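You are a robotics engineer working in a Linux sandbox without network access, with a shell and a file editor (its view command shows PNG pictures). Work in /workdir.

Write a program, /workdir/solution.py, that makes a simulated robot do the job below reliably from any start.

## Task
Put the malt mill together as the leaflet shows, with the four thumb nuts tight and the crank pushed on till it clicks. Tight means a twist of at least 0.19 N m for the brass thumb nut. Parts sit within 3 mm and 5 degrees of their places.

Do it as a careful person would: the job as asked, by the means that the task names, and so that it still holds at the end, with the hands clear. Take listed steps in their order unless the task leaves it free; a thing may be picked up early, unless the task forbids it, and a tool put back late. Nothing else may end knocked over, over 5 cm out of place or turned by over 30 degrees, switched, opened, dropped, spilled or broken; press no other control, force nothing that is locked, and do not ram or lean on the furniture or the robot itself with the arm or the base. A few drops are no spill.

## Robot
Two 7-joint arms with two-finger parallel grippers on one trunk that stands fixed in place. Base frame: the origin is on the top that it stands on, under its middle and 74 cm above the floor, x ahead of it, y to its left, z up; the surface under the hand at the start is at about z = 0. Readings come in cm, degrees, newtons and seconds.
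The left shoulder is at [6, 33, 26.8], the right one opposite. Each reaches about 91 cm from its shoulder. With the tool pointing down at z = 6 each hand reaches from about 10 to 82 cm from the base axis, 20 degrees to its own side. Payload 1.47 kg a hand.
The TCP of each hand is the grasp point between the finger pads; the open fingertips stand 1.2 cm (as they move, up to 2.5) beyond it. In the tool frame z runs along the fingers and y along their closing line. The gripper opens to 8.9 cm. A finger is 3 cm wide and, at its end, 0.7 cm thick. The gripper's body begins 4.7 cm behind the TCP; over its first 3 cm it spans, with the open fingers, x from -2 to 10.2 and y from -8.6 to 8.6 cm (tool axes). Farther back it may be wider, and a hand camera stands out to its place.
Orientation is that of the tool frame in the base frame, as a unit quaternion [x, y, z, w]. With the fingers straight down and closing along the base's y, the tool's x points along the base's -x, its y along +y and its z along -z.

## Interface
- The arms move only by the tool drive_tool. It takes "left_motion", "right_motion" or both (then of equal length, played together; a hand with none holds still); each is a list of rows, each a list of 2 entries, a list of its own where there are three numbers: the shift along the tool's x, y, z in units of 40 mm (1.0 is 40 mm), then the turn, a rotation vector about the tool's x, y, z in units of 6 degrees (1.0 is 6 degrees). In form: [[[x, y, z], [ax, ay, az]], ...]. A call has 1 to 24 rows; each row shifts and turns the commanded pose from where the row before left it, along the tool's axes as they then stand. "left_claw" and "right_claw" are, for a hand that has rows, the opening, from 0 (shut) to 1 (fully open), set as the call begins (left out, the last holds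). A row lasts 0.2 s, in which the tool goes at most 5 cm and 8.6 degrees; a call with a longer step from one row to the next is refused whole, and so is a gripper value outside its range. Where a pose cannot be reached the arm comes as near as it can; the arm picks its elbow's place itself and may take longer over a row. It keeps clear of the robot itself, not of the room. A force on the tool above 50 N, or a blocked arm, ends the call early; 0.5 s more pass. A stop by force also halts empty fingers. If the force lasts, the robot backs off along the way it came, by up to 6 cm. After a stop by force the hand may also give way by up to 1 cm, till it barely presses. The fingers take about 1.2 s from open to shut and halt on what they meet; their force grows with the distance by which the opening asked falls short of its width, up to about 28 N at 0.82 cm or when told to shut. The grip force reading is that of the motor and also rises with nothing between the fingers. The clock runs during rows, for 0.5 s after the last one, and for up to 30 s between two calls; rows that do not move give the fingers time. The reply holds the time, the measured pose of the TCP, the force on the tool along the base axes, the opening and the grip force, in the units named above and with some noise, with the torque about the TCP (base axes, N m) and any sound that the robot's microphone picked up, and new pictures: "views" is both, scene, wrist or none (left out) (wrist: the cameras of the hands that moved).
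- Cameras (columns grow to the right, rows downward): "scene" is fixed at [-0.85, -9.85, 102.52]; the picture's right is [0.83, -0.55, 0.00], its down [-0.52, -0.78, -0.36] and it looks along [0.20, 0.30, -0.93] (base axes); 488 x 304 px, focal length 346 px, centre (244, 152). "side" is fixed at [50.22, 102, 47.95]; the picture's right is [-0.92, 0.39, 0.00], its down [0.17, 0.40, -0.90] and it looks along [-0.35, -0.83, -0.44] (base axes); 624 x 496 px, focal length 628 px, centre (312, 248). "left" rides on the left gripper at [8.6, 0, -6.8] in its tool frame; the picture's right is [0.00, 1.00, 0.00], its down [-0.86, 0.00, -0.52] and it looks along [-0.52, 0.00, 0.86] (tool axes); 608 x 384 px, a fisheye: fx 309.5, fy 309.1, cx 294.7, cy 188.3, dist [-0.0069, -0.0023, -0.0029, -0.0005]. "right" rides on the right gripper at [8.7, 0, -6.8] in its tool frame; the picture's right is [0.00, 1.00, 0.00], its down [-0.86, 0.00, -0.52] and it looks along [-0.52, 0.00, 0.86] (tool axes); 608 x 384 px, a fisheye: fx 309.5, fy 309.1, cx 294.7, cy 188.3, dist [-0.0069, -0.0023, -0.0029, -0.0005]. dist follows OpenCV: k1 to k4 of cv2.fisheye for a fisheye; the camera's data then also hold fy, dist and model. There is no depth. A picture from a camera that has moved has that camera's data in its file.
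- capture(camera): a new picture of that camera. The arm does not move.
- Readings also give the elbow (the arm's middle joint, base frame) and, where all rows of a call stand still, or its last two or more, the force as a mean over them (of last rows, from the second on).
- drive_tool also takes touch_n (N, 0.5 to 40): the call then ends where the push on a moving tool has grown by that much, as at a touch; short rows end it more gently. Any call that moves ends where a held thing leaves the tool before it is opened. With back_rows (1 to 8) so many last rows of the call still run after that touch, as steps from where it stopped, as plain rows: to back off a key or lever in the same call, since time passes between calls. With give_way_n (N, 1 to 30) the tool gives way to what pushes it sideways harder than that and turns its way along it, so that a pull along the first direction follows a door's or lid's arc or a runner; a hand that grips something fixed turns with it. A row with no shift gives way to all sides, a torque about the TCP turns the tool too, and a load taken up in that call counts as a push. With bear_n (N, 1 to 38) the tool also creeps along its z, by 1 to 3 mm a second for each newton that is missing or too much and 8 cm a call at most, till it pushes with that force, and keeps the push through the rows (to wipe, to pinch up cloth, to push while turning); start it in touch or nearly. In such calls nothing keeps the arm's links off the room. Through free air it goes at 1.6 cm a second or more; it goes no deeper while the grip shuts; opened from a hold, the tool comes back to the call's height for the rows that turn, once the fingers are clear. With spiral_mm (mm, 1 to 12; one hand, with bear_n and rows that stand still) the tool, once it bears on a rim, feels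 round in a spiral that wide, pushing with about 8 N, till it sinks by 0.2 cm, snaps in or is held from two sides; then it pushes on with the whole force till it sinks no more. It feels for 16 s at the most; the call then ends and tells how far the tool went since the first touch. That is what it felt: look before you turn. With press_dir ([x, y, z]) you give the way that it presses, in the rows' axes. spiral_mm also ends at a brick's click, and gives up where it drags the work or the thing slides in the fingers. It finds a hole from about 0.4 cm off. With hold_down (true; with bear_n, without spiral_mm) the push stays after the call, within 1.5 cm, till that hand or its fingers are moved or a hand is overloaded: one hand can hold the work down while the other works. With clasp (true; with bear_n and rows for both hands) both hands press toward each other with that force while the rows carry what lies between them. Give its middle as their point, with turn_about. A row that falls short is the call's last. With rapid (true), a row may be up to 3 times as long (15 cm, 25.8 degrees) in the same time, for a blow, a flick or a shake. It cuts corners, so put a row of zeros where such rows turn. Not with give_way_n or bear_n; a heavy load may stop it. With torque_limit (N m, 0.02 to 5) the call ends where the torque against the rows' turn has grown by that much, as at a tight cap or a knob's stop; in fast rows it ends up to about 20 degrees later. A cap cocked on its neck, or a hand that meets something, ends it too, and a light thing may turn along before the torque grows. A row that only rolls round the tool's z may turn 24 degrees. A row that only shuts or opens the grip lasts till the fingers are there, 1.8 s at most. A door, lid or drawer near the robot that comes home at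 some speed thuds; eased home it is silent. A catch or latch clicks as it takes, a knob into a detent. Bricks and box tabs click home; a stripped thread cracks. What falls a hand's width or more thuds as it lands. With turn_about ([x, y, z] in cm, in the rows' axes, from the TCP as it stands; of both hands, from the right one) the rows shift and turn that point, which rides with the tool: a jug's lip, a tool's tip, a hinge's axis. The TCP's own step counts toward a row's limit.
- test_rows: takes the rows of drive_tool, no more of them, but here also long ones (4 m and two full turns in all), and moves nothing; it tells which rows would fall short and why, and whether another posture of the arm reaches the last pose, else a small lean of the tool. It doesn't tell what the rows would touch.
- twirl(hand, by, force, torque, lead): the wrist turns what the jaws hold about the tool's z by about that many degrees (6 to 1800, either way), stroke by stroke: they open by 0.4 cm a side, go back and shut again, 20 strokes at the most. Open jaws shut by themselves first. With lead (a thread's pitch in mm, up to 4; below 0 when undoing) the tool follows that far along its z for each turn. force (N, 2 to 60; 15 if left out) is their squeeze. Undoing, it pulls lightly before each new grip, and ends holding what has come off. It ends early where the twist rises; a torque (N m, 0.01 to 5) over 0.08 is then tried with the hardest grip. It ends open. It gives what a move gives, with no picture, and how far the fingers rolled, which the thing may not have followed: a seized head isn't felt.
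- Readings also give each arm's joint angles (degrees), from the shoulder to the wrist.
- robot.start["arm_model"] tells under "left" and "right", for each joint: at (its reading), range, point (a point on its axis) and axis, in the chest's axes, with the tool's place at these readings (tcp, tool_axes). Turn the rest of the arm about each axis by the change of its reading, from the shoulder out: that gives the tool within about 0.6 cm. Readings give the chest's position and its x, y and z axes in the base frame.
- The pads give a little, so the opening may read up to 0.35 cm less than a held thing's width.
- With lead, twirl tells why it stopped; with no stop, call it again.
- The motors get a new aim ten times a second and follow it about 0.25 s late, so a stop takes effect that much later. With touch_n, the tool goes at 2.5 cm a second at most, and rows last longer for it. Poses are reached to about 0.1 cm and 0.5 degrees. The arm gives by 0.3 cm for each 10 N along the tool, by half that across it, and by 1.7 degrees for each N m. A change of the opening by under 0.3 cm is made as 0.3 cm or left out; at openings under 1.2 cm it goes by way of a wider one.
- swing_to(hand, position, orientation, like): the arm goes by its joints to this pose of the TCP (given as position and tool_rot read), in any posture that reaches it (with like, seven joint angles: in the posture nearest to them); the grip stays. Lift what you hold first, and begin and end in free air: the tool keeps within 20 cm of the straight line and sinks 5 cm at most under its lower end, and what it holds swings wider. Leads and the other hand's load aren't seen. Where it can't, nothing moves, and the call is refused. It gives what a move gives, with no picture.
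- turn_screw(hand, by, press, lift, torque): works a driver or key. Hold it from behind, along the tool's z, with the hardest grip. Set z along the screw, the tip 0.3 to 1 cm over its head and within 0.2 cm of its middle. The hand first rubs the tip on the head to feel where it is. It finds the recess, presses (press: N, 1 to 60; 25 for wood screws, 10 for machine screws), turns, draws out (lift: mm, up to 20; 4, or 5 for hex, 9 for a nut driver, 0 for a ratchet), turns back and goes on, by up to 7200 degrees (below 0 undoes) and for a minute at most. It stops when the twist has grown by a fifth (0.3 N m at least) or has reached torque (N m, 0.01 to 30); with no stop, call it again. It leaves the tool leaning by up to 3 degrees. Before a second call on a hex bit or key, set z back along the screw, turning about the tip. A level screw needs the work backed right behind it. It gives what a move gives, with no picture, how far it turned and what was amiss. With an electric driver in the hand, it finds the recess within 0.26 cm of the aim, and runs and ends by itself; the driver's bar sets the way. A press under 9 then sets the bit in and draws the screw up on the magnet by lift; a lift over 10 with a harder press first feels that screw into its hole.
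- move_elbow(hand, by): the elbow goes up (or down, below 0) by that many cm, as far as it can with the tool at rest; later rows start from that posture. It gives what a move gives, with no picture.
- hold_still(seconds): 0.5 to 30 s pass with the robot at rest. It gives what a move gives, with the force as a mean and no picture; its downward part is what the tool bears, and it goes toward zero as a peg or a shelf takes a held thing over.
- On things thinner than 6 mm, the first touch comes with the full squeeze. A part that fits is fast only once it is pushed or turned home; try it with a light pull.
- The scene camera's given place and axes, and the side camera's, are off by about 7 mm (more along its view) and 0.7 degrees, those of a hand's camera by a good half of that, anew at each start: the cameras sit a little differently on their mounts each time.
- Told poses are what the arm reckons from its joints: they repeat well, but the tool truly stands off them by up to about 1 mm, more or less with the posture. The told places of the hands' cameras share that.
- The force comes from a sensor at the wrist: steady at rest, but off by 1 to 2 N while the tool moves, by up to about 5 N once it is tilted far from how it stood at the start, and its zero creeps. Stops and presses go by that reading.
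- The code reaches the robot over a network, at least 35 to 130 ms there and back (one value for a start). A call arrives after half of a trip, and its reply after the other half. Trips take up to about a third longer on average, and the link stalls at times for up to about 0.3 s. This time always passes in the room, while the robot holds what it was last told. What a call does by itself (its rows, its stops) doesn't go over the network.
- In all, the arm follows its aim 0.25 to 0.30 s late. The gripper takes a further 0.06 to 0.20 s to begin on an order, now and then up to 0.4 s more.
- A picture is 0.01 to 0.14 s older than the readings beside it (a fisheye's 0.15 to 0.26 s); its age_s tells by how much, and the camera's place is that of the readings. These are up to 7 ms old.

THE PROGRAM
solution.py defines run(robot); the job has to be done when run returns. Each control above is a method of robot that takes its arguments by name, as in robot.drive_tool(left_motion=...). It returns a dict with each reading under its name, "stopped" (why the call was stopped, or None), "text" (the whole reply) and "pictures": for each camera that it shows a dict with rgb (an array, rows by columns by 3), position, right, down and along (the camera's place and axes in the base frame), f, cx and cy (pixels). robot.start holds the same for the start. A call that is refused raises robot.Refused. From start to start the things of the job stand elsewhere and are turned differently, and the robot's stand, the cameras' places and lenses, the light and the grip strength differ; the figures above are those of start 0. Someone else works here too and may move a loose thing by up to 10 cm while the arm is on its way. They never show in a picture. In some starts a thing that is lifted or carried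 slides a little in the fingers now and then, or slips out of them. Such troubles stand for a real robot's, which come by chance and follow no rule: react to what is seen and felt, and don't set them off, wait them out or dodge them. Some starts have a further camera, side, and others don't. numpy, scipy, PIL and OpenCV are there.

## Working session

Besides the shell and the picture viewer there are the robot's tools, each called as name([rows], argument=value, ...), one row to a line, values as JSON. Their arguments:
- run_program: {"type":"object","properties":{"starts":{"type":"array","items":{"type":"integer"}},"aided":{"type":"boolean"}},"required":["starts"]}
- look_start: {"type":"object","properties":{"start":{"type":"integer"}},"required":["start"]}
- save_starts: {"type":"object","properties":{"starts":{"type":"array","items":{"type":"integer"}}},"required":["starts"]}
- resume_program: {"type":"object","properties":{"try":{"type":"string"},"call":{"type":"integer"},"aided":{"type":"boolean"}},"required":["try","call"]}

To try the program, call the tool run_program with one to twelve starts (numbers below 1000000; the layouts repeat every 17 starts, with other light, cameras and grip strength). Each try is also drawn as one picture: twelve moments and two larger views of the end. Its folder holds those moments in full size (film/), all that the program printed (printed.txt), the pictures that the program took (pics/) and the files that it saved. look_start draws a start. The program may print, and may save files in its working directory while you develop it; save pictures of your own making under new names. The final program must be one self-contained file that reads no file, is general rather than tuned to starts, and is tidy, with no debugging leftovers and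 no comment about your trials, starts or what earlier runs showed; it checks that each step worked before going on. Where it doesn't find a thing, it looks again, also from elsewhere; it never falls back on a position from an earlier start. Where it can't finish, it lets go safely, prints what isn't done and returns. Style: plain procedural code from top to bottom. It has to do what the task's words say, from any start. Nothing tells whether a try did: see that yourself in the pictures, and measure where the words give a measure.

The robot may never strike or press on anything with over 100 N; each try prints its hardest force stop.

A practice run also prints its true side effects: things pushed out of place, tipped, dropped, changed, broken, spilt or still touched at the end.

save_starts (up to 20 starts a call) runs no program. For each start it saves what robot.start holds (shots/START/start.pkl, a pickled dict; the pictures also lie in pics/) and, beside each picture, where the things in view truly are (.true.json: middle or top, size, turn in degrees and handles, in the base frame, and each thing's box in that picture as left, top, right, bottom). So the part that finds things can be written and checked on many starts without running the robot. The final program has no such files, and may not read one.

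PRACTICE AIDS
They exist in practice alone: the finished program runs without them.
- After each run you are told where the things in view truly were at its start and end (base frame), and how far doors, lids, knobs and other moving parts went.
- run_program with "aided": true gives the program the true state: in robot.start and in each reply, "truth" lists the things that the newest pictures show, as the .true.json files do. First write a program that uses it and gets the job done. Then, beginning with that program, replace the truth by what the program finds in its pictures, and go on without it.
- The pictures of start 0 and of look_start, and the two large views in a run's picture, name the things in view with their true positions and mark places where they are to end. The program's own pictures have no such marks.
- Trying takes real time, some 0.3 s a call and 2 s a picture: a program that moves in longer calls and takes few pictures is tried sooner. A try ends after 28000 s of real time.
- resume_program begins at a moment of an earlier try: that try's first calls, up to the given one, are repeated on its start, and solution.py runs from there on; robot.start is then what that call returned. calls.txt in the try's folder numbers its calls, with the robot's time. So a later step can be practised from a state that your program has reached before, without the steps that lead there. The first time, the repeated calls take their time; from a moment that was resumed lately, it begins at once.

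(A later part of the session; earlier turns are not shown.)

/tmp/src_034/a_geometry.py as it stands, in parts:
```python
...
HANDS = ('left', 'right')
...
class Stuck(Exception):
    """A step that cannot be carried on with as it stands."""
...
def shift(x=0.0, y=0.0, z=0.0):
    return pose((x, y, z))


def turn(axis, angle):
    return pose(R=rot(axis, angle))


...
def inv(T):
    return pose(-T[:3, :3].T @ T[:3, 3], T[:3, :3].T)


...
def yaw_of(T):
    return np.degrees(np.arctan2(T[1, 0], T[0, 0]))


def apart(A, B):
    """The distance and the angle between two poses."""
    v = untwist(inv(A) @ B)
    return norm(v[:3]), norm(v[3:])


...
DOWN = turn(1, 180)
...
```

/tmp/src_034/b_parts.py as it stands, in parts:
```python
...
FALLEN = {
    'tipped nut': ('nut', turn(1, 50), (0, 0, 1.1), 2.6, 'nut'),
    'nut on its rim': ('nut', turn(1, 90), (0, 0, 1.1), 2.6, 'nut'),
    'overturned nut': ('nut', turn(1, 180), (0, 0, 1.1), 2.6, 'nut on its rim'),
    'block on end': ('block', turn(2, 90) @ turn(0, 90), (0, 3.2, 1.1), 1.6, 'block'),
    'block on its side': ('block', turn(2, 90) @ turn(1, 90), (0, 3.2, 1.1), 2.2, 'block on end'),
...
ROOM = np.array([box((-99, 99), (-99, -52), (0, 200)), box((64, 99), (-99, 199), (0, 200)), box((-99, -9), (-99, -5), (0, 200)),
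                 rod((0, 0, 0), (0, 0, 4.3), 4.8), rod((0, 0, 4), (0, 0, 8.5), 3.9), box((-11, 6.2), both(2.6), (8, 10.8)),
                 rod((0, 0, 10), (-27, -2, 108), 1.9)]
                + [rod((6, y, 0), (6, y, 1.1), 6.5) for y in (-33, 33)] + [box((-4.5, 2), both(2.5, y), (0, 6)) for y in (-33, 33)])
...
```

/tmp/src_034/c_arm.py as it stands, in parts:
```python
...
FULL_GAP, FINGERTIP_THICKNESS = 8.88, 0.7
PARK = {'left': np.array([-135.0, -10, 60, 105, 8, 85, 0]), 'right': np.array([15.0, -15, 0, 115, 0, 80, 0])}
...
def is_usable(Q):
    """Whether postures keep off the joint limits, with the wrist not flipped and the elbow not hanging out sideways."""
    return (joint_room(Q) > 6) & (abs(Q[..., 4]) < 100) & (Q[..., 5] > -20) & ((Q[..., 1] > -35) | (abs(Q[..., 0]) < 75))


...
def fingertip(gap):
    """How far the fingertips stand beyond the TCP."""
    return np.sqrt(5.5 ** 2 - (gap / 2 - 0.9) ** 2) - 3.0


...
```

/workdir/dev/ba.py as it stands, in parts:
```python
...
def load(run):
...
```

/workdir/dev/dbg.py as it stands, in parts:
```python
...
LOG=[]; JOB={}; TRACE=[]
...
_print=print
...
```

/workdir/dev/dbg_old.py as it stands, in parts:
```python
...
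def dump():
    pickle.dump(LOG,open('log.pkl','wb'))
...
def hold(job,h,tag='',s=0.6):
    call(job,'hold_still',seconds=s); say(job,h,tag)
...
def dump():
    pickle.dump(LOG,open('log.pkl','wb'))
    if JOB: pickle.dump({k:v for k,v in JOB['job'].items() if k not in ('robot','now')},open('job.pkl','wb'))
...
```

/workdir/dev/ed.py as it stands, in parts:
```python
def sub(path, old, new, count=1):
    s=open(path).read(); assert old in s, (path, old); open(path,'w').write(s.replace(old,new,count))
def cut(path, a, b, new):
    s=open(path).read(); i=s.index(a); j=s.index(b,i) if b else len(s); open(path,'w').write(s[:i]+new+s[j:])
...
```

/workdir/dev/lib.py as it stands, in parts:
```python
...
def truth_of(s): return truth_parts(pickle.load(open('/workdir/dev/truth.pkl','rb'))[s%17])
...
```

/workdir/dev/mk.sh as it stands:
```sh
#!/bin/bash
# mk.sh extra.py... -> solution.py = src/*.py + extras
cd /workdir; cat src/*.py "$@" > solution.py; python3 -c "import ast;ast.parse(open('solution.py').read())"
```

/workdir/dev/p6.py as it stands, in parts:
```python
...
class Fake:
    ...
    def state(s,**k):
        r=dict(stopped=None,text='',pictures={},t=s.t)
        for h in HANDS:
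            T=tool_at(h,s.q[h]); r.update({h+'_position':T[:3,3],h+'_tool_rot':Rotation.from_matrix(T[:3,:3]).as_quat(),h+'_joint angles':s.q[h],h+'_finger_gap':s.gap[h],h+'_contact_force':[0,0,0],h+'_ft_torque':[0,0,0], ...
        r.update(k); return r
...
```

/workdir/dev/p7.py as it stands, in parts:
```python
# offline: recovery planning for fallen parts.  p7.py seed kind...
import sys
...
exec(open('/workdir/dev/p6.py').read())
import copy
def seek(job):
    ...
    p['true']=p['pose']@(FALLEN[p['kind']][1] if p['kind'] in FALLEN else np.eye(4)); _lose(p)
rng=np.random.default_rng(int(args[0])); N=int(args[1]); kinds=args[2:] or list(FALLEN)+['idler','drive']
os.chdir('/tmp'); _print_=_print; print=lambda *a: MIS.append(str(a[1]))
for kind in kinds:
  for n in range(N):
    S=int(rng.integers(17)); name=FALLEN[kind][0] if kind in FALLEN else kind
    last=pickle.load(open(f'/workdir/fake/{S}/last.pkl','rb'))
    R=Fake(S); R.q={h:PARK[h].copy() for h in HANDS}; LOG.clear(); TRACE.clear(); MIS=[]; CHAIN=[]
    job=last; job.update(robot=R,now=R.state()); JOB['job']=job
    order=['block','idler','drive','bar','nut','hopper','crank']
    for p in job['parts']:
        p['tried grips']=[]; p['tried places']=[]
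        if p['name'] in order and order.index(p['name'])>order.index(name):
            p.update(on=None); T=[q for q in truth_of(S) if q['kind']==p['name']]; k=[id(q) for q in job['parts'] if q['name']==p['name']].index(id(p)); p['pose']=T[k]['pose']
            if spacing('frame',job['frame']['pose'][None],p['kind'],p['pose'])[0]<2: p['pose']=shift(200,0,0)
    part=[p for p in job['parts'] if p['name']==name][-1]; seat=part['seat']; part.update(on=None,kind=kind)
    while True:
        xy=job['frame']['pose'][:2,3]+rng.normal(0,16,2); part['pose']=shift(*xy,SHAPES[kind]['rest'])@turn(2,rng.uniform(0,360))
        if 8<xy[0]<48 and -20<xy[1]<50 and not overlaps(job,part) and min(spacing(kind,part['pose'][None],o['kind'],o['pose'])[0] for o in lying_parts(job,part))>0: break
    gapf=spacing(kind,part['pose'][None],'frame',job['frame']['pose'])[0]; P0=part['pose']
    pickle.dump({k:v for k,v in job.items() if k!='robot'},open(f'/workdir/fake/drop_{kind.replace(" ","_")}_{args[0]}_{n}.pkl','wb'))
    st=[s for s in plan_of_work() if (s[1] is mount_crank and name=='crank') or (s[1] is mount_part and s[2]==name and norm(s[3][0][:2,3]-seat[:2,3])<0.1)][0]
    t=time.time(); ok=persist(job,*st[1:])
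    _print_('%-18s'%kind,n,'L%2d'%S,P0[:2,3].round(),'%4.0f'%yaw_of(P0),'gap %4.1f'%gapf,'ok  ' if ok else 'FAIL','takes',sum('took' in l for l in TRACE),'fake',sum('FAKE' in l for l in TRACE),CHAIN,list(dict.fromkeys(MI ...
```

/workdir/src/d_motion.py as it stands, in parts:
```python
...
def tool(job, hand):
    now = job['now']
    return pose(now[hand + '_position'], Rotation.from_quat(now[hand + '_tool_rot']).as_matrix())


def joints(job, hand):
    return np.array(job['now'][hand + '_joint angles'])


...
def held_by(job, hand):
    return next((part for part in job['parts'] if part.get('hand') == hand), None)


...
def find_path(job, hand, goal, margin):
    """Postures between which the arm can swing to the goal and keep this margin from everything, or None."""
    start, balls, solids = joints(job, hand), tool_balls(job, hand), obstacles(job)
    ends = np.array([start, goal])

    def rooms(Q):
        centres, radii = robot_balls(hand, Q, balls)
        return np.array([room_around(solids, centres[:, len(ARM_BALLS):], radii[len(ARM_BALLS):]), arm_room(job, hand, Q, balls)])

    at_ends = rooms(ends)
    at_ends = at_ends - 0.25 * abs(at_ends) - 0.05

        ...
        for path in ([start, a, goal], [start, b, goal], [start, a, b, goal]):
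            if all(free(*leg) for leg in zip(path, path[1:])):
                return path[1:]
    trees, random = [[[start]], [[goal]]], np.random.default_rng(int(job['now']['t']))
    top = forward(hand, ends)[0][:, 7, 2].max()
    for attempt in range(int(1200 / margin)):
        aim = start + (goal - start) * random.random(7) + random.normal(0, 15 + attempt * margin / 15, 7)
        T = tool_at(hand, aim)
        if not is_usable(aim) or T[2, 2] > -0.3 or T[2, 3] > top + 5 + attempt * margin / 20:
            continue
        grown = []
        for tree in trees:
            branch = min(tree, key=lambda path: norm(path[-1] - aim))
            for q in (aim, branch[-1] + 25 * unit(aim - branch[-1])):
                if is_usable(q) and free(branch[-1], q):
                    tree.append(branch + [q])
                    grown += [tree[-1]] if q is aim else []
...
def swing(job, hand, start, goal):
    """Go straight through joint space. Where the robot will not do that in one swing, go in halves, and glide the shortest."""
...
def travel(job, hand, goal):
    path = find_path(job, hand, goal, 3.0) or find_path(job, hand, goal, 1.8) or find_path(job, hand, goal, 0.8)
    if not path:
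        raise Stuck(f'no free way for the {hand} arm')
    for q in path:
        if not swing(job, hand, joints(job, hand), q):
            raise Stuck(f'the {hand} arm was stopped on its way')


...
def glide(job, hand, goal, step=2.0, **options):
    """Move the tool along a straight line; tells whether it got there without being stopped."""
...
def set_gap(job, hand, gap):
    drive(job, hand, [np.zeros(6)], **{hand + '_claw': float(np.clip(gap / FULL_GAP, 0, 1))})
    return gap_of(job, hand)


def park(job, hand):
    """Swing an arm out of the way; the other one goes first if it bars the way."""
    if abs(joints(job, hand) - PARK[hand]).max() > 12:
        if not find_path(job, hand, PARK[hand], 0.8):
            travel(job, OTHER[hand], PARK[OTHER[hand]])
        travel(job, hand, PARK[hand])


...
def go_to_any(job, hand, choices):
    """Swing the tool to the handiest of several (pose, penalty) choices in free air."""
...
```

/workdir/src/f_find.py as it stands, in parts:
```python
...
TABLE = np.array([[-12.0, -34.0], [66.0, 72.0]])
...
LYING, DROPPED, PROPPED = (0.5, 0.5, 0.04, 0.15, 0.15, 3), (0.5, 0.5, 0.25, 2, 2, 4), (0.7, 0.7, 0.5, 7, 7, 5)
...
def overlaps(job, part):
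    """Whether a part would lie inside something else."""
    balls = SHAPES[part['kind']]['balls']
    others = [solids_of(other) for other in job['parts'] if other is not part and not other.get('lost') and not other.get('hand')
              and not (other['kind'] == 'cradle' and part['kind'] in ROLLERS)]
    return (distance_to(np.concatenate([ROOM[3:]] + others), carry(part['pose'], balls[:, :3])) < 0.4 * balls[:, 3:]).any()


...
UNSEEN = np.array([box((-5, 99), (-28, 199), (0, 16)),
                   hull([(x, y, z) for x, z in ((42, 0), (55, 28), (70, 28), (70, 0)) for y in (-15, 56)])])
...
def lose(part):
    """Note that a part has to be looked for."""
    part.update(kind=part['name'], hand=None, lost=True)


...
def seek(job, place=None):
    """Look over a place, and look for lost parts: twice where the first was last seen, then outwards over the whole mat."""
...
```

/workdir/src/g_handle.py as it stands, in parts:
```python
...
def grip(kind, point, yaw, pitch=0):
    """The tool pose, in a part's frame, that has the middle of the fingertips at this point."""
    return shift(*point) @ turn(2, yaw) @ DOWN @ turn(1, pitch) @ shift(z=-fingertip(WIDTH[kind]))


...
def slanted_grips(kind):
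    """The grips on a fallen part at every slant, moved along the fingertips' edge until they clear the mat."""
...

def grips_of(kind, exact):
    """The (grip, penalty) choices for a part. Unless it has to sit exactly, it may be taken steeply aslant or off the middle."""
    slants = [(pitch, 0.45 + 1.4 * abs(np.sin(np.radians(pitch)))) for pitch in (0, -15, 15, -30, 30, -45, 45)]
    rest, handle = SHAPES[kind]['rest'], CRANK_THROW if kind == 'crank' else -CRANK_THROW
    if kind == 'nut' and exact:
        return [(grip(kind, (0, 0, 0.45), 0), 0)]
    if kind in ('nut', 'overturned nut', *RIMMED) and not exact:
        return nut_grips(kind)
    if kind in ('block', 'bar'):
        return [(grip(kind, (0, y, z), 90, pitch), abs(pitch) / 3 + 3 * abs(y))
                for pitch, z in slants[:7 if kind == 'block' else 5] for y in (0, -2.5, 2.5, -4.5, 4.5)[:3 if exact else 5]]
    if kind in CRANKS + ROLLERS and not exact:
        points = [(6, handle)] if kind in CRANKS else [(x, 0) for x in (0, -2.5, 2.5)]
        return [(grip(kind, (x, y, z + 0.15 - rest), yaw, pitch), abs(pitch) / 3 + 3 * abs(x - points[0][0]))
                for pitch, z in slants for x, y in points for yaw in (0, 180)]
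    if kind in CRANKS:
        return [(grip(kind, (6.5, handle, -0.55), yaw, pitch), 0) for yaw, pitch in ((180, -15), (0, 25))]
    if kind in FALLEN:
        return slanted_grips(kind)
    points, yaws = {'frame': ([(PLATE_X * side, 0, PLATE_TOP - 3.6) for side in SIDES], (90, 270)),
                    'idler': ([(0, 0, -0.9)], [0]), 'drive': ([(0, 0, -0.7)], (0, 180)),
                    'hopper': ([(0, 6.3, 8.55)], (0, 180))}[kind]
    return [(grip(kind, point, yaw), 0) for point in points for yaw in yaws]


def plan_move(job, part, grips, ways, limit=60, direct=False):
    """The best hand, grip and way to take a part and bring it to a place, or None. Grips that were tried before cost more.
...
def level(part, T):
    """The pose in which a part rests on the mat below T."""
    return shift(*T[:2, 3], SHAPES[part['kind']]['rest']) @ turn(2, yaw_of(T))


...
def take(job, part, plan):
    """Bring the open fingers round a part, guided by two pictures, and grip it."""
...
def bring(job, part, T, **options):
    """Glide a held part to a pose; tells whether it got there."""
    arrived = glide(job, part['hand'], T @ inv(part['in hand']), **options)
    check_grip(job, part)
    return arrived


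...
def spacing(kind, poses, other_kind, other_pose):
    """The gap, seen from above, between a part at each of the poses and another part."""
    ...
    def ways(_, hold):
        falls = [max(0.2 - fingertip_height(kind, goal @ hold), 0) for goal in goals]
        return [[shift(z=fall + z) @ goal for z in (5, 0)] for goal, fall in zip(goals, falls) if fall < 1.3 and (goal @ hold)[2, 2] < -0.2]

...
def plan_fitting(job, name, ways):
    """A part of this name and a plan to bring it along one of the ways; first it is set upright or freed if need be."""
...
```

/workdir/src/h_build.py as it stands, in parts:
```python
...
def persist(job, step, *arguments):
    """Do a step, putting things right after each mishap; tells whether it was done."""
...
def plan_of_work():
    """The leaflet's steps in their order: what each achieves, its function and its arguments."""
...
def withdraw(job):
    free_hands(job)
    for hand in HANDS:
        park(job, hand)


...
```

```bash
cd /workdir && cp -r src /tmp/src_035 && cat dev/ed.py && python3 - <<'E'
exec(open('/workdir/dev/ed.py').read())
sub(G,'''def grips_of(kind, exact):''','''def tab_grips(kind):
    """The grips from above on the tabs of a hopper that has tipped over."""
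    spots = [shift(x, y, 0.12) @ turn(2, side) @ turn(1, 90) for x, y, side in ((6.9, 0.6, 90), (-6.9, 0.6, 90), (-5.4, 0, 180))]
    holds = [FALLEN[kind][1] @ spot @ grip(kind, (0, 0, 0), yaw) for spot in spots for yaw in (90, 270)]
    return [(hold, 5) for hold in holds if hold[2, 2] < -0.7]


def grips_of(kind, exact):''')
sub(G,'''        return slanted_grips(kind)
''','''        return slanted_grips(kind) + (tab_grips(kind) if kind in ('hopper on its side', 'hopper on end') and not exact else [])
''')
sub(D,'''    """Postures between which the arm can swing to the goal and keep this margin from everything, or None."""''',
'''    """Postures between which the arm can swing to the goal and keep this margin from everything, or None.

    Unless the margin is the least, a held part takes no detour beyond the mat."""''')
sub(D,'''        if not is_usable(aim) or T[2, 2] > -0.3 or''','''        astray = margin > 1 and held_by(job, hand) and (T[0, 3] < 5 or T[1, 3] > job['mat end'] - 5)
        if astray or not is_usable(aim) or T[2, 2] > -0.3 or''')
sub(D,'''        if not swing(job, hand, joints(job, hand), q):
            raise Stuck(f'the {hand} arm was stopped on its way')''','''        if not swing(job, hand, joints(job, hand), q):
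            raise Stuck(job['now']['stopped'] or f'the {hand} arm cannot go its way')''')
E
dev/mk.sh dev/dbg.py; cat dev/p6.py | head -70
```

```text
def sub(path, old, new, count=1):
    s=open(path).read(); assert old in s, (path, old); open(path,'w').write(s.replace(old,new,count))
def cut(path, a, b, new):
    s=open(path).read(); i=s.index(a); j=s.index(b,i) if b else len(s); open(path,'w').write(s[:i]+new+s[j:])
A,B,C,D,S,F,G,H=['/workdir/src/'+n+'.py' for n in 'a_geometry b_parts c_arm d_motion e_sight f_find g_handle h_build'.split()]
# offline: whole sequence with a kinematic stand-in (no vision, no contact)
import glob,sys,os,pickle,time
src=''.join(open(f).read() for f in sorted(glob.glob('/workdir/src/*.py')))+open('/workdir/dev/dbg.py').read()
exec(compile(src,'all','exec'))
L=open('/workdir/dev/lib.py').read(); exec(L[L.index('def truth_parts'):L.index('def survey_run')])
MATEND=[62,62,67,62,62,62,67,67,67,57,57,62,62,62,67,56.5,62]
def stack():
    f=sys._getframe(); o=[]
    while f: o.append(f.f_code.co_name); f=f.f_back
    return o
inside=lambda n: n in stack()
class Fake:
    class Refused(Exception): pass
    def __init__(s,start):
        st=pickle.load(open(f'/workdir/shots/{start}/start.pkl','rb')); s.q={h:np.array(st[h+'_joint angles']) for h in HANDS}; s.gap={h:8.88 for h in HANDS}; s.t=0; s.start=s.state(); s.low=99
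    def state(s,**k):
        r=dict(stopped=None,text='',pictures={},t=s.t)
        for h in HANDS:
            T=tool_at(h,s.q[h]); r.update({h+'_position':T[:3,3],h+'_tool_rot':Rotation.from_matrix(T[:3,:3]).as_quat(),h+'_joint angles':s.q[h],h+'_finger_gap':s.gap[h],h+'_contact_force':[0,0,0],h+'_ft_torque':[0,0,0],h+'_grip_force':0})
        r.update(k); return r
    def swing_to(s,hand,position,orientation,like):
        s.t+=1+abs(s.q[hand]-like).max()/50; s.q[hand]=np.array(like); return s.state()
    def test_rows(s,**a): return dict(text='')
    def twirl(s,**a): s.t+=25; s.gap[a['hand']]=3.6; return s.state(stopped='torque asked for')
    def drive_tool(s,**a):
        h='left' if 'left_motion' in a else 'right'; job=JOB['job']; T=tool_at(h,s.q[h]); s.t+=0.6
        if h+'_claw' in a:
            g=a[h+'_claw']*FULL_GAP; s.t+=0.5
            if g==0:
                near=[p for p in job['parts'] if p['kind'] in WIDTH and (p.get('hand')==h or (not p.get('hand') and distance_to(solids_of(p),carry(T,[(x,y,z) for x in (-1,0,1) for y in np.linspace(-.5,.5,9)*s.gap[h] for z in (1.6,2.2)])).min()<0.15))]
                near.sort(key=lambda p:(p.get('hand')!=h,p['kind']!='nut',p['kind'] in('frame','cradle')))
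                g=WIDTH[near[0]['kind']] if near else 0
            s.gap[h]=g
        for d,r in a[h+'_motion']:
            v=np.r_[np.array(d)*4,np.array(r)*6]; s.t+=max(0.2,norm(v[:3])/2.5*('touch_n' in a))
            if not v.any(): continue
            if 'touch_n' in a and inside('press_bar'): v=v*5/5.4
            T=T@twist(v); P=follow(h,s.q[h],T)
            if P is None: tr('  FAKE cannot follow',s.q[h],stack()[4:9]); return s.state(text='out of reach')
            s.q[h]=P[-1]
            room=arm_room(job,h,P[-1:],tool_balls(job,h))[0]
            if room<0.5: tr('  FAKE arm room',room,stack()[4:9])
        if a.get('hold_down'): s.held=True; tr('  HELD',carry(inv(job['frame']['pose']),T[:3,3]),T[:3,2],h,'room',arm_room(job,h,s.q[h][None],tool_balls(job,h)))
        if inside('bear_on_hub'): return s.state(text='heard: snap')
        if a.get('torque_limit'): return s.state(stopped='torque')
        return s.state()
load_on_hub=lambda job,crank: (np.array([sys._getframe(1).f_locals['push'],0,0,0,0,0]),np.eye(4))
twist_on=lambda job,hand: 0.35
look=lambda job,hand: {'hand':hand}
refine=lambda *a,**k: None
match=lambda *a,**k: (0.8,100)
search=lambda *a,**k: 0.8
def survey(job):
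    T=truth_of(S)
    for p in job['parts']:
        q=next(q for q in T if q['kind']==p['kind']); T.remove(q) if False else T.pop([id(x) for x in T].index(id(q))); p.update(pose=q['pose'],lost=False)
    job['mount']={h:MOUNT for h in HANDS}; job['mat end']=MATEND[S%17]; job['room']=np.array([*ROOM,box((-99,99),(job['mat end']+3,199),(0,10.5))])
_pp=print
def print(*a):
    if a[0]=='Mishap:' and 'first' not in JOB:
        JOB['first']=1; pickle.dump({k:v for k,v in JOB['job'].items() if k!='robot'},open('first.pkl','wb'))
    _pp(*a)
for S in map(int,sys.argv[1:]):
    os.makedirs(f'/workdir/fake/{S}',exist_ok=True); os.chdir(f'/workdir/fake/{S}'); LOG.clear(); TRACE.clear(); JOB.clear(); t=time.time(); os.path.exists('first.pkl') and os.remove('first.pkl')
    R=Fake(S); run(R); os.remove('log.pkl'); pickle.dump({k:v for k,v in JOB['job'].items() if k!='robot'},open('last.pkl','wb'))
    _print('layout',S,'sim %.0f real %.0f'%(R.t,time.time()-t),'takes',sum('took' in l for l in TRACE),'fake',sum('FAKE' in l for l in TRACE),'frame',JOB['job']['frame']['pose'][:2,3],round(yaw_of(JOB['job']['frame']['pose'])),flush=True)
```

```bash
cd /workdir && python3 - <<'E'
s=open('dev/p7.py').read()
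a=s.index("rng=np.random.default_rng"); 
head=s[:a].replace("# offline: recovery planning for fallen parts.  p7.py seed kind...","# offline: hopper tipped where it stood.  p10.py layouts...")
body='''os.chdir('/tmp'); _print_=_print; print=lambda *a: MIS.append(str(a[1]))
for S in map(int,args):
  for kind,flip in (('hopper on its side',0),('hopper on its side',180),('hopper on end',0),('hopper on end',180))[:int(os.environ.get('NK',2))]:
    job=pickle.load(open(f'/workdir/fake/{S}/last.pkl','rb'))
    R=Fake(S); R.q={h:PARK[h].copy() for h in HANDS}; LOG.clear(); TRACE.clear(); MIS=[]; CHAIN=[]
    job.update(robot=R,now=R.state()); JOB['job']=job
    for p in job['parts']:
        p['tried grips']=[]; p['tried places']=[]
        if p['name']=='crank': p.update(on=None,pose=shift(200,0,0))
    part=[p for p in job['parts'] if p['name']=='hopper'][0]; T=[q for q in truth_of(S) if q['kind']=='hopper'][0]['pose']@turn(2,flip)
    if spacing('frame',job['frame']['pose'][None],'hopper',T)[0]<2: continue
    part.update(on=None,kind=kind)
    part['pose']=level(part,T@shift(0,-3.2,0)@turn(2,-90) if 'side' in kind else T@shift(5,0,0))
    if overlaps(job,part): _print_(S,kind,flip,'overlaps'); continue
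    P0=part['pose']
    st=[s for s in plan_of_work() if s[0]=='hopper'][0]
    t=time.time(); ok=persist(job,*st[1:])
    _print_('%-18s'%kind,'L%2d'%S,P0[:2,3].round(),'%4.0f'%yaw_of(P0),'ok  ' if ok else 'FAIL','takes',sum('took' in l for l in TRACE),'fake',sum('FAKE' in l for l in TRACE),CHAIN,list(dict.fromkeys(MIS)),'%.0fs'%(time.time()-t),flush=True)
'''
open('dev/p10.py','w').write(head+body.replace("ok=persist","ok=persist"))
E
sed -i "s/^import copy$/import copy\n_pe=persist/" dev/p10.py
export OMP_NUM_THREADS=1; (timeout 500 python3 dev/p10.py 13 0 1 2 3 4 5 6 7 > /tmp/a.txt 2>&1 &); timeout 500 python3 dev/p10.py 8 9 10 11 12 14 15 16 > /tmp/b.txt 2>&1; sleep 20; cat /tmp/a.txt /tmp/b.txt | cut -c1-200
```

```text
hopper on its side L13 [24. 55.]  100 ok   takes 2 fake 0 ['hopper'] [] 2s
hopper on its side L13 [26. 49.]  -80 ok   takes 2 fake 0 ['hopper'] [] 4s
hopper on its side L 0 [42. 52.]  -58 ok   takes 2 fake 0 ['hopper'] [] 2s
hopper on its side L 0 [39. 57.]  122 ok   takes 2 fake 0 ['hopper'] [] 2s
1 hopper on its side 0 overlaps
hopper on its side L 1 [42. 55.]   89 ok   takes 3 fake 0 ['hopper'] [] 6s
hopper on its side L 2 [19. 55.] -104 ok   takes 2 fake 0 ['hopper'] [] 2s
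hopper on its side L 2 [20. 61.]   76 ok   takes 2 fake 0 ['hopper'] [] 2s
hopper on its side L 3 [30. 57.]   92 ok   takes 3 fake 0 ['hopper'] [] 10s
hopper on its side L 3 [30. 51.]  -88 ok   takes 2 fake 0 ['hopper'] [] 4s
hopper on its side L 4 [36. 58.]   65 ok   takes 2 fake 0 ['hopper'] [] 2s
hopper on its side L 4 [33. 52.] -115 ok   takes 2 fake 0 ['hopper'] [] 3s
hopper on its side L 5 [26. 56.]  152 ok   takes 2 fake 0 ['hopper'] [] 3s
hopper on its side L 5 [32. 53.]  -28 ok   takes 2 fake 0 ['hopper'] [] 3s
6 hopper on its side 0 overlaps
hopper on its side L 6 [38. 60.]   96 ok   takes 2 fake 0 ['hopper'] [] 2s
hopper on its side L 7 [30. 60.]   87 ok   takes 3 fake 0 ['hopper'] [] 8s
hopper on its side L 7 [30. 54.]  -93 ok   takes 2 fake 0 ['hopper'] [] 2s
hopper on its side L 8 [36. 57.] -116 ok   takes 2 fake 0 ['hopper'] [] 2s
hopper on its side L 8 [39. 63.]   64 ok   takes 2 fake 0 ['hopper'] [] 2s
hopper on its side L 9 [23. 48.]  -73 ok   takes 2 fake 0 ['hopper'] [] 3s
hopper on its side L 9 [21. 54.]  107 ok   takes 3 fake 0 ['hopper'] [] 7s
hopper on its side L10 [37. 44.] -101 ok   takes 2 fake 0 ['hopper'] [] 4s
hopper on its side L10 [38. 50.]   79 ok   takes 2 fake 0 ['hopper'] [] 2s
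hopper on its side L11 [24. 52.]  -62 ok   takes 2 fake 0 ['hopper'] [] 2s
hopper on its side L11 [21. 57.]  118 ok   takes 2 fake 0 ['hopper'] [] 2s
hopper on its side L12 [37. 47.]  -27 ok   takes 2 fake 0 ['hopper'] [] 4s
hopper on its side L12 [31. 50.]  153 ok   takes 2 fake 0 ['hopper'] [] 2s
hopper on its side L14 [24. 57.]   -4 ok   takes 2 fake 0 ['hopper'] [] 3s
hopper on its side L14 [17. 57.]  176 ok   takes 2 fake 0 ['hopper'] [] 2s
hopper on its side L15 [34. 50.]   71 ok   takes 2 fake 0 ['hopper'] [] 2s
hopper on its side L15 [32. 44.] -109 ok   takes 2 fake 0 ['hopper'] [] 2s
hopper on its side L16 [36. 53.]  174 ok   takes 2 fake 0 ['hopper'] [] 2s
hopper on its side L16 [43. 52.]   -6 ok   takes 2 fake 0 ['hopper'] [] 2s
```

```bash
cd /workdir && ls dev; cat dev/res.py; tail -30 runs/030*/solution.py
```

```text
__pycache__
ba.py
ba007.pkl
ba2.py
base0.py
c1.py
c2.py
c3.py
cam.py
carve.py
d1.py
d2.py
dbg.py
dbg_old.py
dr.sh
e1.py
e2.py
e3.py
ed.py
f1.py
f2.py
fake.py
fakeall.sh
g1.py
g2.py
g3.py
g4.py
i1.py
i2.py
i3.py
i4.py
i5.py
i6.py
i7.py
job007.pkl
job_s1.pkl
job_s10.pkl
job_s11.pkl
job_s12.pkl
job_s13.pkl
job_s14.pkl
job_s15.pkl
job_s16.pkl
job_s17.pkl
job_s2.pkl
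job_s3.pkl
job_s4.pkl
job_s5.pkl
job_s6.pkl
job_s7.pkl
job_s8.pkl
job_s9.pkl
k0.py
k1.py
k2.py
kin.py
l1.py
l2.py
lay.py
lay2.py
lib.py
lint.py
m1.py
m2.py
meas.py
mk.sh
mont.py
n1.py
n2.py
n3.py
p1.py
p10.py
p2.py
p3.py
p4.py
p5.py
p6.py
p7.py
p8.py
p9.py
q1.py
q2.py
q3.py
q4.py
q5.py
q6.py
q7.py
q8.py
q9.py
r5.py
r6.py
res.py
s1.py
s2.py
split.py
surveys.pkl
sw1.py
sw2.py
sw3.py
swings.pkl
t1.py
t2.py
t3.py
t4.py
t5.py
t6.py
t7.py
t8.py
t9.py
tbl.py
tr.sh
truth.pkl
up.py
x1.py
x2.py
x3.py
x4.py
x5.py
x6.py
x7.py
x8.py

def resumed(robot,run,n):
    import os
    f=f'/workdir/runs/{run}/light.pkl'
    L=pickle.load(open(f if os.path.exists(f) else f.replace('light','log'),'rb'))
    job=L[n]['job']; job.update(robot=robot,now=robot.start,frame=job['parts'][0]); JOB['job']=job
    return job
def guarded(f):
    def g(robot):
        try: f(robot)
        except Exception: _print(traceback.format_exc()[-1500:]); tr(traceback.format_exc())
        finally:
            open('trace.txt','w').write('\n'.join(TRACE)+'\n'); pickle.dump(LOG,open('log.pkl','wb'))
    return g
            open('trace.txt','w').write('\n'.join(TRACE)+'\n'); pickle.dump(LOG,open('log.pkl','wb'))
    return g
_drive=drive
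def drive(job,hand,rows,**k):
    r=_drive(job,hand,rows,**k)
    if who()=='twist_on': OUT.append('%.2f(%.0f)'%(r[hand+'_ft_torque'][2],norm(force_on(job,hand)[:2])))
    return r
OUT=[]
@guarded
def run(robot):
    job=resumed(robot,'027_start220',462)
    for back in (95,130):
      for k,spot in enumerate([(-6.0,-4.8),(6.0,4.8),(6.0,-4.8),(-6.0,4.8)]):
        nut = mounted(job, 'nut', spot)
        hand, height = nut['fitted by'], BAR_TOP + 0.85 + fingertip(WIDTH['nut'])
        def round_nut(rise):
            return shift(*carry(job['frame']['pose'], (*spot, height + rise))) @ turn(2, yaw_of(tool(job, hand)) + 180) @ DOWN
        def yaw(r=None):
            r=r or drive(job,hand,[np.zeros(6)],views='wrist'); T=r['truth']; T=T['things'] if isinstance(T,dict) else T
            p=carry(job['frame']['pose'],(*spot,13.4)); c=[t for t in T if 'nut' in t['name'] and norm(np.array(t['centre'])-p)<1]
            return c[0]['yaw'] if c else np.nan
        park(job, OTHER[hand])
        go_to_any(job, hand, [(round_nut(5) @ S, 0) for S in ALL_TURNS])
        roll(job, hand, 80-joints(job, hand)[6] * JOINT_SIGN[hand][6], NUT_OPEN, 0)
        glide(job, hand, round_nut(0), step=0.5, touch_n=6)
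        OUT[:]=['start %.0f'%yaw()]
        roll(job,hand,-back,0,0); OUT.append('undone %.0f'%yaw())
        set_gap(job,hand,NUT_OPEN); glide(job,hand,round_nut(HOVER))
        tighten(job,spot)
        _print(spot,hand,' '.join(OUT),'end %.0f'%yaw())
```

```bash
cd /workdir && cat > dev/e4.py <<'E'

# dev only: push the hopper over towards the mat's end, then set it upright again
def upright_again(job):
    fr=job['frame']['pose']
    part,plan=plan_fitting(job,'hopper',[[shift(30,10,z)@turn(2,yaw) for z in (26,24)] for yaw in range(0,360,45)])
    _print('upright',part['kind'],part['pose'][:3,3],yaw_of(part['pose']))
def run(robot):
  try:
    kinds = ['frame', 'leaflet', 'hopper', 'drive', 'idler', 'cradle', 'crank'] + ['block', 'bar'] * 2 + ['nut'] * 4
    parts = [{'name': kind, 'kind': kind, 'lost': True, 'pose': shift(*TABLE.mean(0)), 'spread': LYING,
              'searches': 0, 'tried grips': [], 'tried places': []} for kind in kinds]
    job = {'robot': robot, 'now': robot.start, 'room': np.concatenate([ROOM, UNSEEN]), 'parts': parts, 'frame': parts[0]}
    persist(job,survey); job['work place']=job['frame']['pose']
    h=parts[2]; T=h['pose']; s=np.sign(T[1,1]); hand='left'
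    park(job,'right'); set_gap(job,hand,0)
    poses=[T@shift(0,s*3.5,8.6)@turn(2,yaw)@DOWN@shift(z=-fingertip(0)) for yaw in (0,180)]
    go_to_any(job,hand,[(shift(z=6)@P,0) for P in poses]); P=min(poses,key=lambda P:apart(tool(job,hand),P)[1])
    glide(job,hand,P); glide(job,hand,shift(*(T[:3,1]*s*5.2))@P,step=0.4); glide(job,hand,shift(z=10)@tool(job,hand))
    lose(h); seek(job); _print('lies',h['kind'],h['pose'][:3,3],yaw_of(h['pose']))
    persist(job,upright_again); withdraw(job)
  except Exception: _print(traceback.format_exc()[-1500:])
  finally:
    open('trace.txt','w').write('\n'.join(TRACE)+'\n'); pickle.dump(LOG,open('log.pkl','wb'))
E
dev/mk.sh dev/dbg.py dev/e4.py
```

```text
(no output)
```

run_program(starts=[251,258,7,9])

```text
start 251: the program ran to its end; ended at 150 s after 38 calls; force stops 0; side effects: none; picture: runs/036_start251/film.png
truly, at the start (base frame, cm): mill frame middle [29.5, 12.9, 7.3], turned -178.0 degrees; bronze bearing block middle [21.5, 30.2, 1.1], turned -66.0 degrees; black bearing bar middle [35.8, 28.9, 1.4], turned -103.0 degrees; bronze bearing block middle [21.5, 40.2, 1.1], turned -105.0 degrees; black bearing bar middle [36.9, 36.6, 1.4], turned -88.0 degrees; long drive roller middle [22.2, -7.0, 2.2], turned 171.0 degrees; short idler roller middle [29.3, -7.0, 2.2], turned 171.0 degrees; grain hopper middle [25.0, 52.3, 5.0], turned -170.0 degrees; brass thumb nut middle [9.6, -0.9, 0.9], turned -168.0 degrees; brass thumb nut middle [5.2, 19.0, 0.9], turned 164.0 degrees; brass thumb nut middle [21.1, 23.7, 0.9], turned 90.0 degrees; brass thumb nut middle [14.5, 15.1, 0.9], turned -63.0 degrees; red handled crank middle [40.4, -9.3, 1.2], turned 17.0 degrees; mill leaflet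 middle [59.8, 23.2, 13.3], turned -88.0 degrees; roller cradle middle [25.8, -6.4, 1.1], turned -99.0 degrees; red banded airlock middle [42.2, 68.5, 5.5], turned 90.0 degrees
truly, at the end (base frame, cm): mill frame middle [29.5, 12.9, 7.3], turned -178.0 degrees; bronze bearing block middle [21.5, 30.2, 1.1], turned -66.0 degrees; black bearing bar middle [35.8, 28.9, 1.4], turned -103.0 degrees; bronze bearing block middle [21.5, 40.2, 1.1], turned -105.0 degrees; black bearing bar middle [36.9, 36.6, 1.4], turned -88.0 degrees; long drive roller middle [22.2, -7.0, 2.2], turned 171.0 degrees; short idler roller middle [29.3, -7.0, 2.2], turned 171.0 degrees; grain hopper middle [24.8, 53.7, 5.0], turned -170.0 degrees; brass thumb nut middle [9.6, -0.9, 0.9], turned -168.0 degrees; brass thumb nut middle [5.2, 19.0, 0.9], turned 164.0 degrees; brass thumb nut middle [21.1, 23.7, 0.9], turned 90.0 degrees; brass thumb nut middle [14.5, 15.1, 0.9], turned -63.0 degrees; red handled crank middle [40.4, -9.3, 1.2], turned 17.0 degrees; red bung middle [20.7, 75.5, 1.6], turned 90.0 degrees; yellow bung middle [20.7, 68.5, 1.6], turned 90.0 degrees; blue bung middle [20.7, 82.5, 1.6], turned 90.0 degrees
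lies hopper [24.82 53.78  0.13] 9.82062554744326
upright hopper [24.82 53.78  0.13] 9.82062554744326

start 258: the program ran to its end; ended at 152 s after 39 calls; force stops 0; side effects: none; picture: runs/036_start258/film.png
truly, at the start (base frame, cm): mill frame middle [18.4, 19.1, 7.3], turned 93.0 degrees; bronze bearing block middle [23.7, 40.8, 1.1], turned 50.0 degrees; black bearing bar middle [33.7, 28.6, 1.4], turned -123.0 degrees; bronze bearing block middle [42.6, 32.9, 1.1], turned -177.0 degrees; black bearing bar middle [40.1, 16.1, 1.4], turned -62.0 degrees; long drive roller middle [21.6, -8.0, 2.2], turned -178.0 degrees; short idler roller middle [28.5, -6.6, 2.2], turned -178.0 degrees; grain hopper middle [30.0, 53.9, 5.0], turned -178.0 degrees; brass thumb nut middle [43.5, 22.8, 0.9], turned -11.0 degrees; brass thumb nut middle [37.0, 37.2, 0.9], turned -95.0 degrees; brass thumb nut middle [12.6, 4.6, 0.9], turned 84.0 degrees; brass thumb nut middle [29.4, 7.4, 0.9], turned -82.0 degrees; red handled crank middle [38.9, 1.8, 1.2], turned -2.0 degrees; red banded airlock middle [42.2, 68.5, 5.5], turned 90.0 degrees; white airlock bell middle [34.7, 68.5, 2.1], turned 90.0 degrees; blue banded airlock middle [42.2, 75.5, 5.5], turned 90.0 degrees
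truly, at the end (base frame, cm): mill frame middle [18.4, 19.1, 7.3], turned 93.0 degrees; bronze bearing block middle [23.7, 40.8, 1.1], turned 50.0 degrees; black bearing bar middle [33.7, 28.6, 1.4], turned -123.0 degrees; bronze bearing block middle [42.6, 32.9, 1.1], turned -177.0 degrees; black bearing bar middle [40.1, 16.1, 1.4], turned -62.0 degrees; long drive roller middle [21.6, -8.0, 2.2], turned -178.0 degrees; short idler roller middle [28.5, -6.6, 2.2], turned -178.0 degrees; grain hopper middle [29.9, 55.5, 5.0], turned -178.0 degrees; brass thumb nut middle [43.5, 22.8, 0.9], turned -11.0 degrees; brass thumb nut middle [37.0, 37.2, 0.9], turned -95.0 degrees; brass thumb nut middle [12.6, 4.6, 0.9], turned 84.0 degrees; brass thumb nut middle [29.4, 7.4, 0.9], turned -82.0 degrees; red handled crank middle [38.9, 1.8, 1.2], turned -2.0 degrees; red bung middle [20.7, 75.5, 1.6], turned 90.0 degrees; yellow bung middle [20.7, 68.5, 1.6], turned 90.0 degrees; blue bung middle [20.7, 82.5, 1.6], turned 90.0 degrees
lies hopper [29.92 55.57  0.1 ] -178.21541544139984
upright hopper [29.92 55.57  0.1 ] -178.21541544139984

start 7: the program ran to its end; ended at 144 s after 38 calls; force stops 0; side effects: none; picture: runs/036_start7/film.png
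truly, at the start (base frame, cm): mill frame middle [27.7, 27.0, 7.3], turned -93.0 degrees; bronze bearing block middle [15.9, 41.8, 1.1], turned -118.0 degrees; black bearing bar middle [31.1, 44.4, 1.4], turned -86.0 degrees; bronze bearing block middle [42.5, 19.9, 1.1], turned -23.0 degrees; black bearing bar middle [45.8, 50.5, 1.4], turned -4.0 degrees; long drive roller middle [21.6, 0.2, 2.2], turned -179.0 degrees; short idler roller middle [28.6, 1.5, 2.2], turned -179.0 degrees; grain hopper middle [29.9, 56.9, 5.0], turned 177.0 degrees; brass thumb nut middle [31.6, 14.7, 0.9], turned 136.0 degrees; brass thumb nut middle [12.1, 13.7, 0.9], turned 133.0 degrees; brass thumb nut middle [41.2, 41.5, 0.9], turned 159.0 degrees; brass thumb nut middle [7.0, 8.2, 0.9], turned 63.0 degrees; red handled crank middle [39.9, -2.8, 1.2], turned -15.0 degrees; mill leaflet middle [59.1, 27.0, 13.3], turned -90.0 degrees; roller cradle middle [25.0, 1.4, 1.1], turned -89.0 degrees; red banded airlock middle [42.2, 73.5, 5.5], turned 90.0 degrees
truly, at the end (base frame, cm): mill frame middle [27.7, 27.0, 7.3], turned -93.0 degrees; bronze bearing block middle [15.9, 41.8, 1.1], turned -118.0 degrees; black bearing bar middle [31.1, 44.4, 1.4], turned -86.0 degrees; bronze bearing block middle [42.5, 19.9, 1.1], turned -23.0 degrees; black bearing bar middle [45.8, 50.5, 1.4], turned -4.0 degrees; long drive roller middle [21.6, 0.2, 2.2], turned -179.0 degrees; short idler roller middle [28.6, 1.5, 2.2], turned -179.0 degrees; grain hopper middle [29.9, 58.9, 5.0], turned 177.0 degrees; brass thumb nut middle [31.6, 14.7, 0.9], turned 136.0 degrees; brass thumb nut middle [12.1, 13.7, 0.9], turned 133.0 degrees; brass thumb nut middle [41.2, 41.5, 0.9], turned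 159.0 degrees; brass thumb nut middle [7.0, 8.2, 0.9], turned 63.0 degrees; red handled crank middle [39.9, -2.8, 1.2], turned -15.0 degrees; yellow bung middle [20.7, 73.5, 1.6], turned 90.0 degrees; red bung middle [20.7, 80.5, 1.6], turned 90.0 degrees; blue dust cap middle [28.0, 73.5, 0.6], turned 90.0 degrees
lies hopper [30.08 58.89  0.1 ] 177.2858318436476
upright hopper [30.08 58.89  0.1 ] 177.2858318436476

start 9: the program ran to its end; ended at 150 s after 38 calls; force stops 0; side effects: none; picture: runs/036_start9/film.png
truly, at the start (base frame, cm): mill frame middle [30.4, 18.0, 7.3], turned -96.0 degrees; bronze bearing block middle [11.9, 12.1, 1.1], turned -58.0 degrees; black bearing bar middle [36.8, 35.3, 1.4], turned -67.0 degrees; bronze bearing block middle [21.7, 36.5, 1.1], turned -87.0 degrees; black bearing bar middle [37.2, 47.6, 1.4], turned 178.0 degrees; long drive roller middle [21.4, -10.8, 2.2], turned 179.0 degrees; short idler roller middle [28.4, -9.8, 2.2], turned 179.0 degrees; grain hopper middle [22.2, 51.3, 5.0], turned 17.0 degrees; brass thumb nut middle [13.1, -16.0, 0.9], turned -108.0 degrees; brass thumb nut middle [36.4, -1.5, 0.9], turned -164.0 degrees; brass thumb nut middle [36.3, -14.4, 0.9], turned -81.0 degrees; brass thumb nut middle [43.6, 13.2, 0.9], turned -78.0 degrees; red handled crank middle [48.1, -8.8, 1.2], turned -13.0 degrees; mill leaflet middle [58.8, 23.9, 13.3], turned -88.0 degrees; roller cradle middle [24.9, -9.7, 1.1], turned -91.0 degrees
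truly, at the end (base frame, cm): mill frame middle [30.4, 18.0, 7.3], turned -96.0 degrees; bronze bearing block middle [11.9, 12.1, 1.1], turned -58.0 degrees; black bearing bar middle [36.8, 35.3, 1.4], turned -67.0 degrees; bronze bearing block middle [21.7, 36.5, 1.1], turned -87.0 degrees; black bearing bar middle [37.2, 47.6, 1.4], turned 178.0 degrees; long drive roller middle [21.4, -10.8, 2.2], turned 179.0 degrees; short idler roller middle [28.4, -9.8, 2.2], turned 179.0 degrees; grain hopper middle [21.7, 52.8, 5.0], turned 17.0 degrees; brass thumb nut middle [13.1, -16.0, 0.9], turned -108.0 degrees; brass thumb nut middle [36.4, -1.5, 0.9], turned -164.0 degrees; brass thumb nut middle [36.3, -14.4, 0.9], turned -81.0 degrees; brass thumb nut middle [43.6, 13.2, 0.9], turned -78.0 degrees; red handled crank middle [48.1, -8.8, 1.2], turned -13.0 degrees; red bung middle [20.7, 70.5, 1.6], turned 90.0 degrees; blue bung middle [20.7, 77.5, 1.6], turned 90.0 degrees; yellow bung middle [20.7, 63.5, 1.6], turned 90.0 degrees
lies hopper [21.73 52.72 -0.02] -163.44331740229038
upright hopper [21.73 52.72 -0.02] -163.44331740229038
```

```bash
cd /workdir && python3 - <<'E'
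exec(open('/workdir/dev/ed.py').read())
cut('dev/e4.py',"    park(job,'right'); set_gap(job,hand,0)","    lose(h); seek(job)",'''    def ways(lying,hold):
        if (lying@hold)[1,3]>T[1,3]: return []
        E=T@shift(0,s*2.6,0); return [[E@turn(0,-s*a)@inv(E)@lying for a in (10,20,30,36)]]
    plan=plan_move(job,h,grips_of('hopper',True),ways,200,direct=True); take(job,h,plan)
    for P in plan['way']: bring(job,h,P)
    set_gap(job,hand,FULL_GAP); h['hand']=None; glide(job,hand,tool(job,hand)@shift(z=-4)); glide(job,hand,shift(z=10)@tool(job,hand))
''')
E
dev/mk.sh dev/dbg.py dev/e4.py
```

```text
(no output)
```

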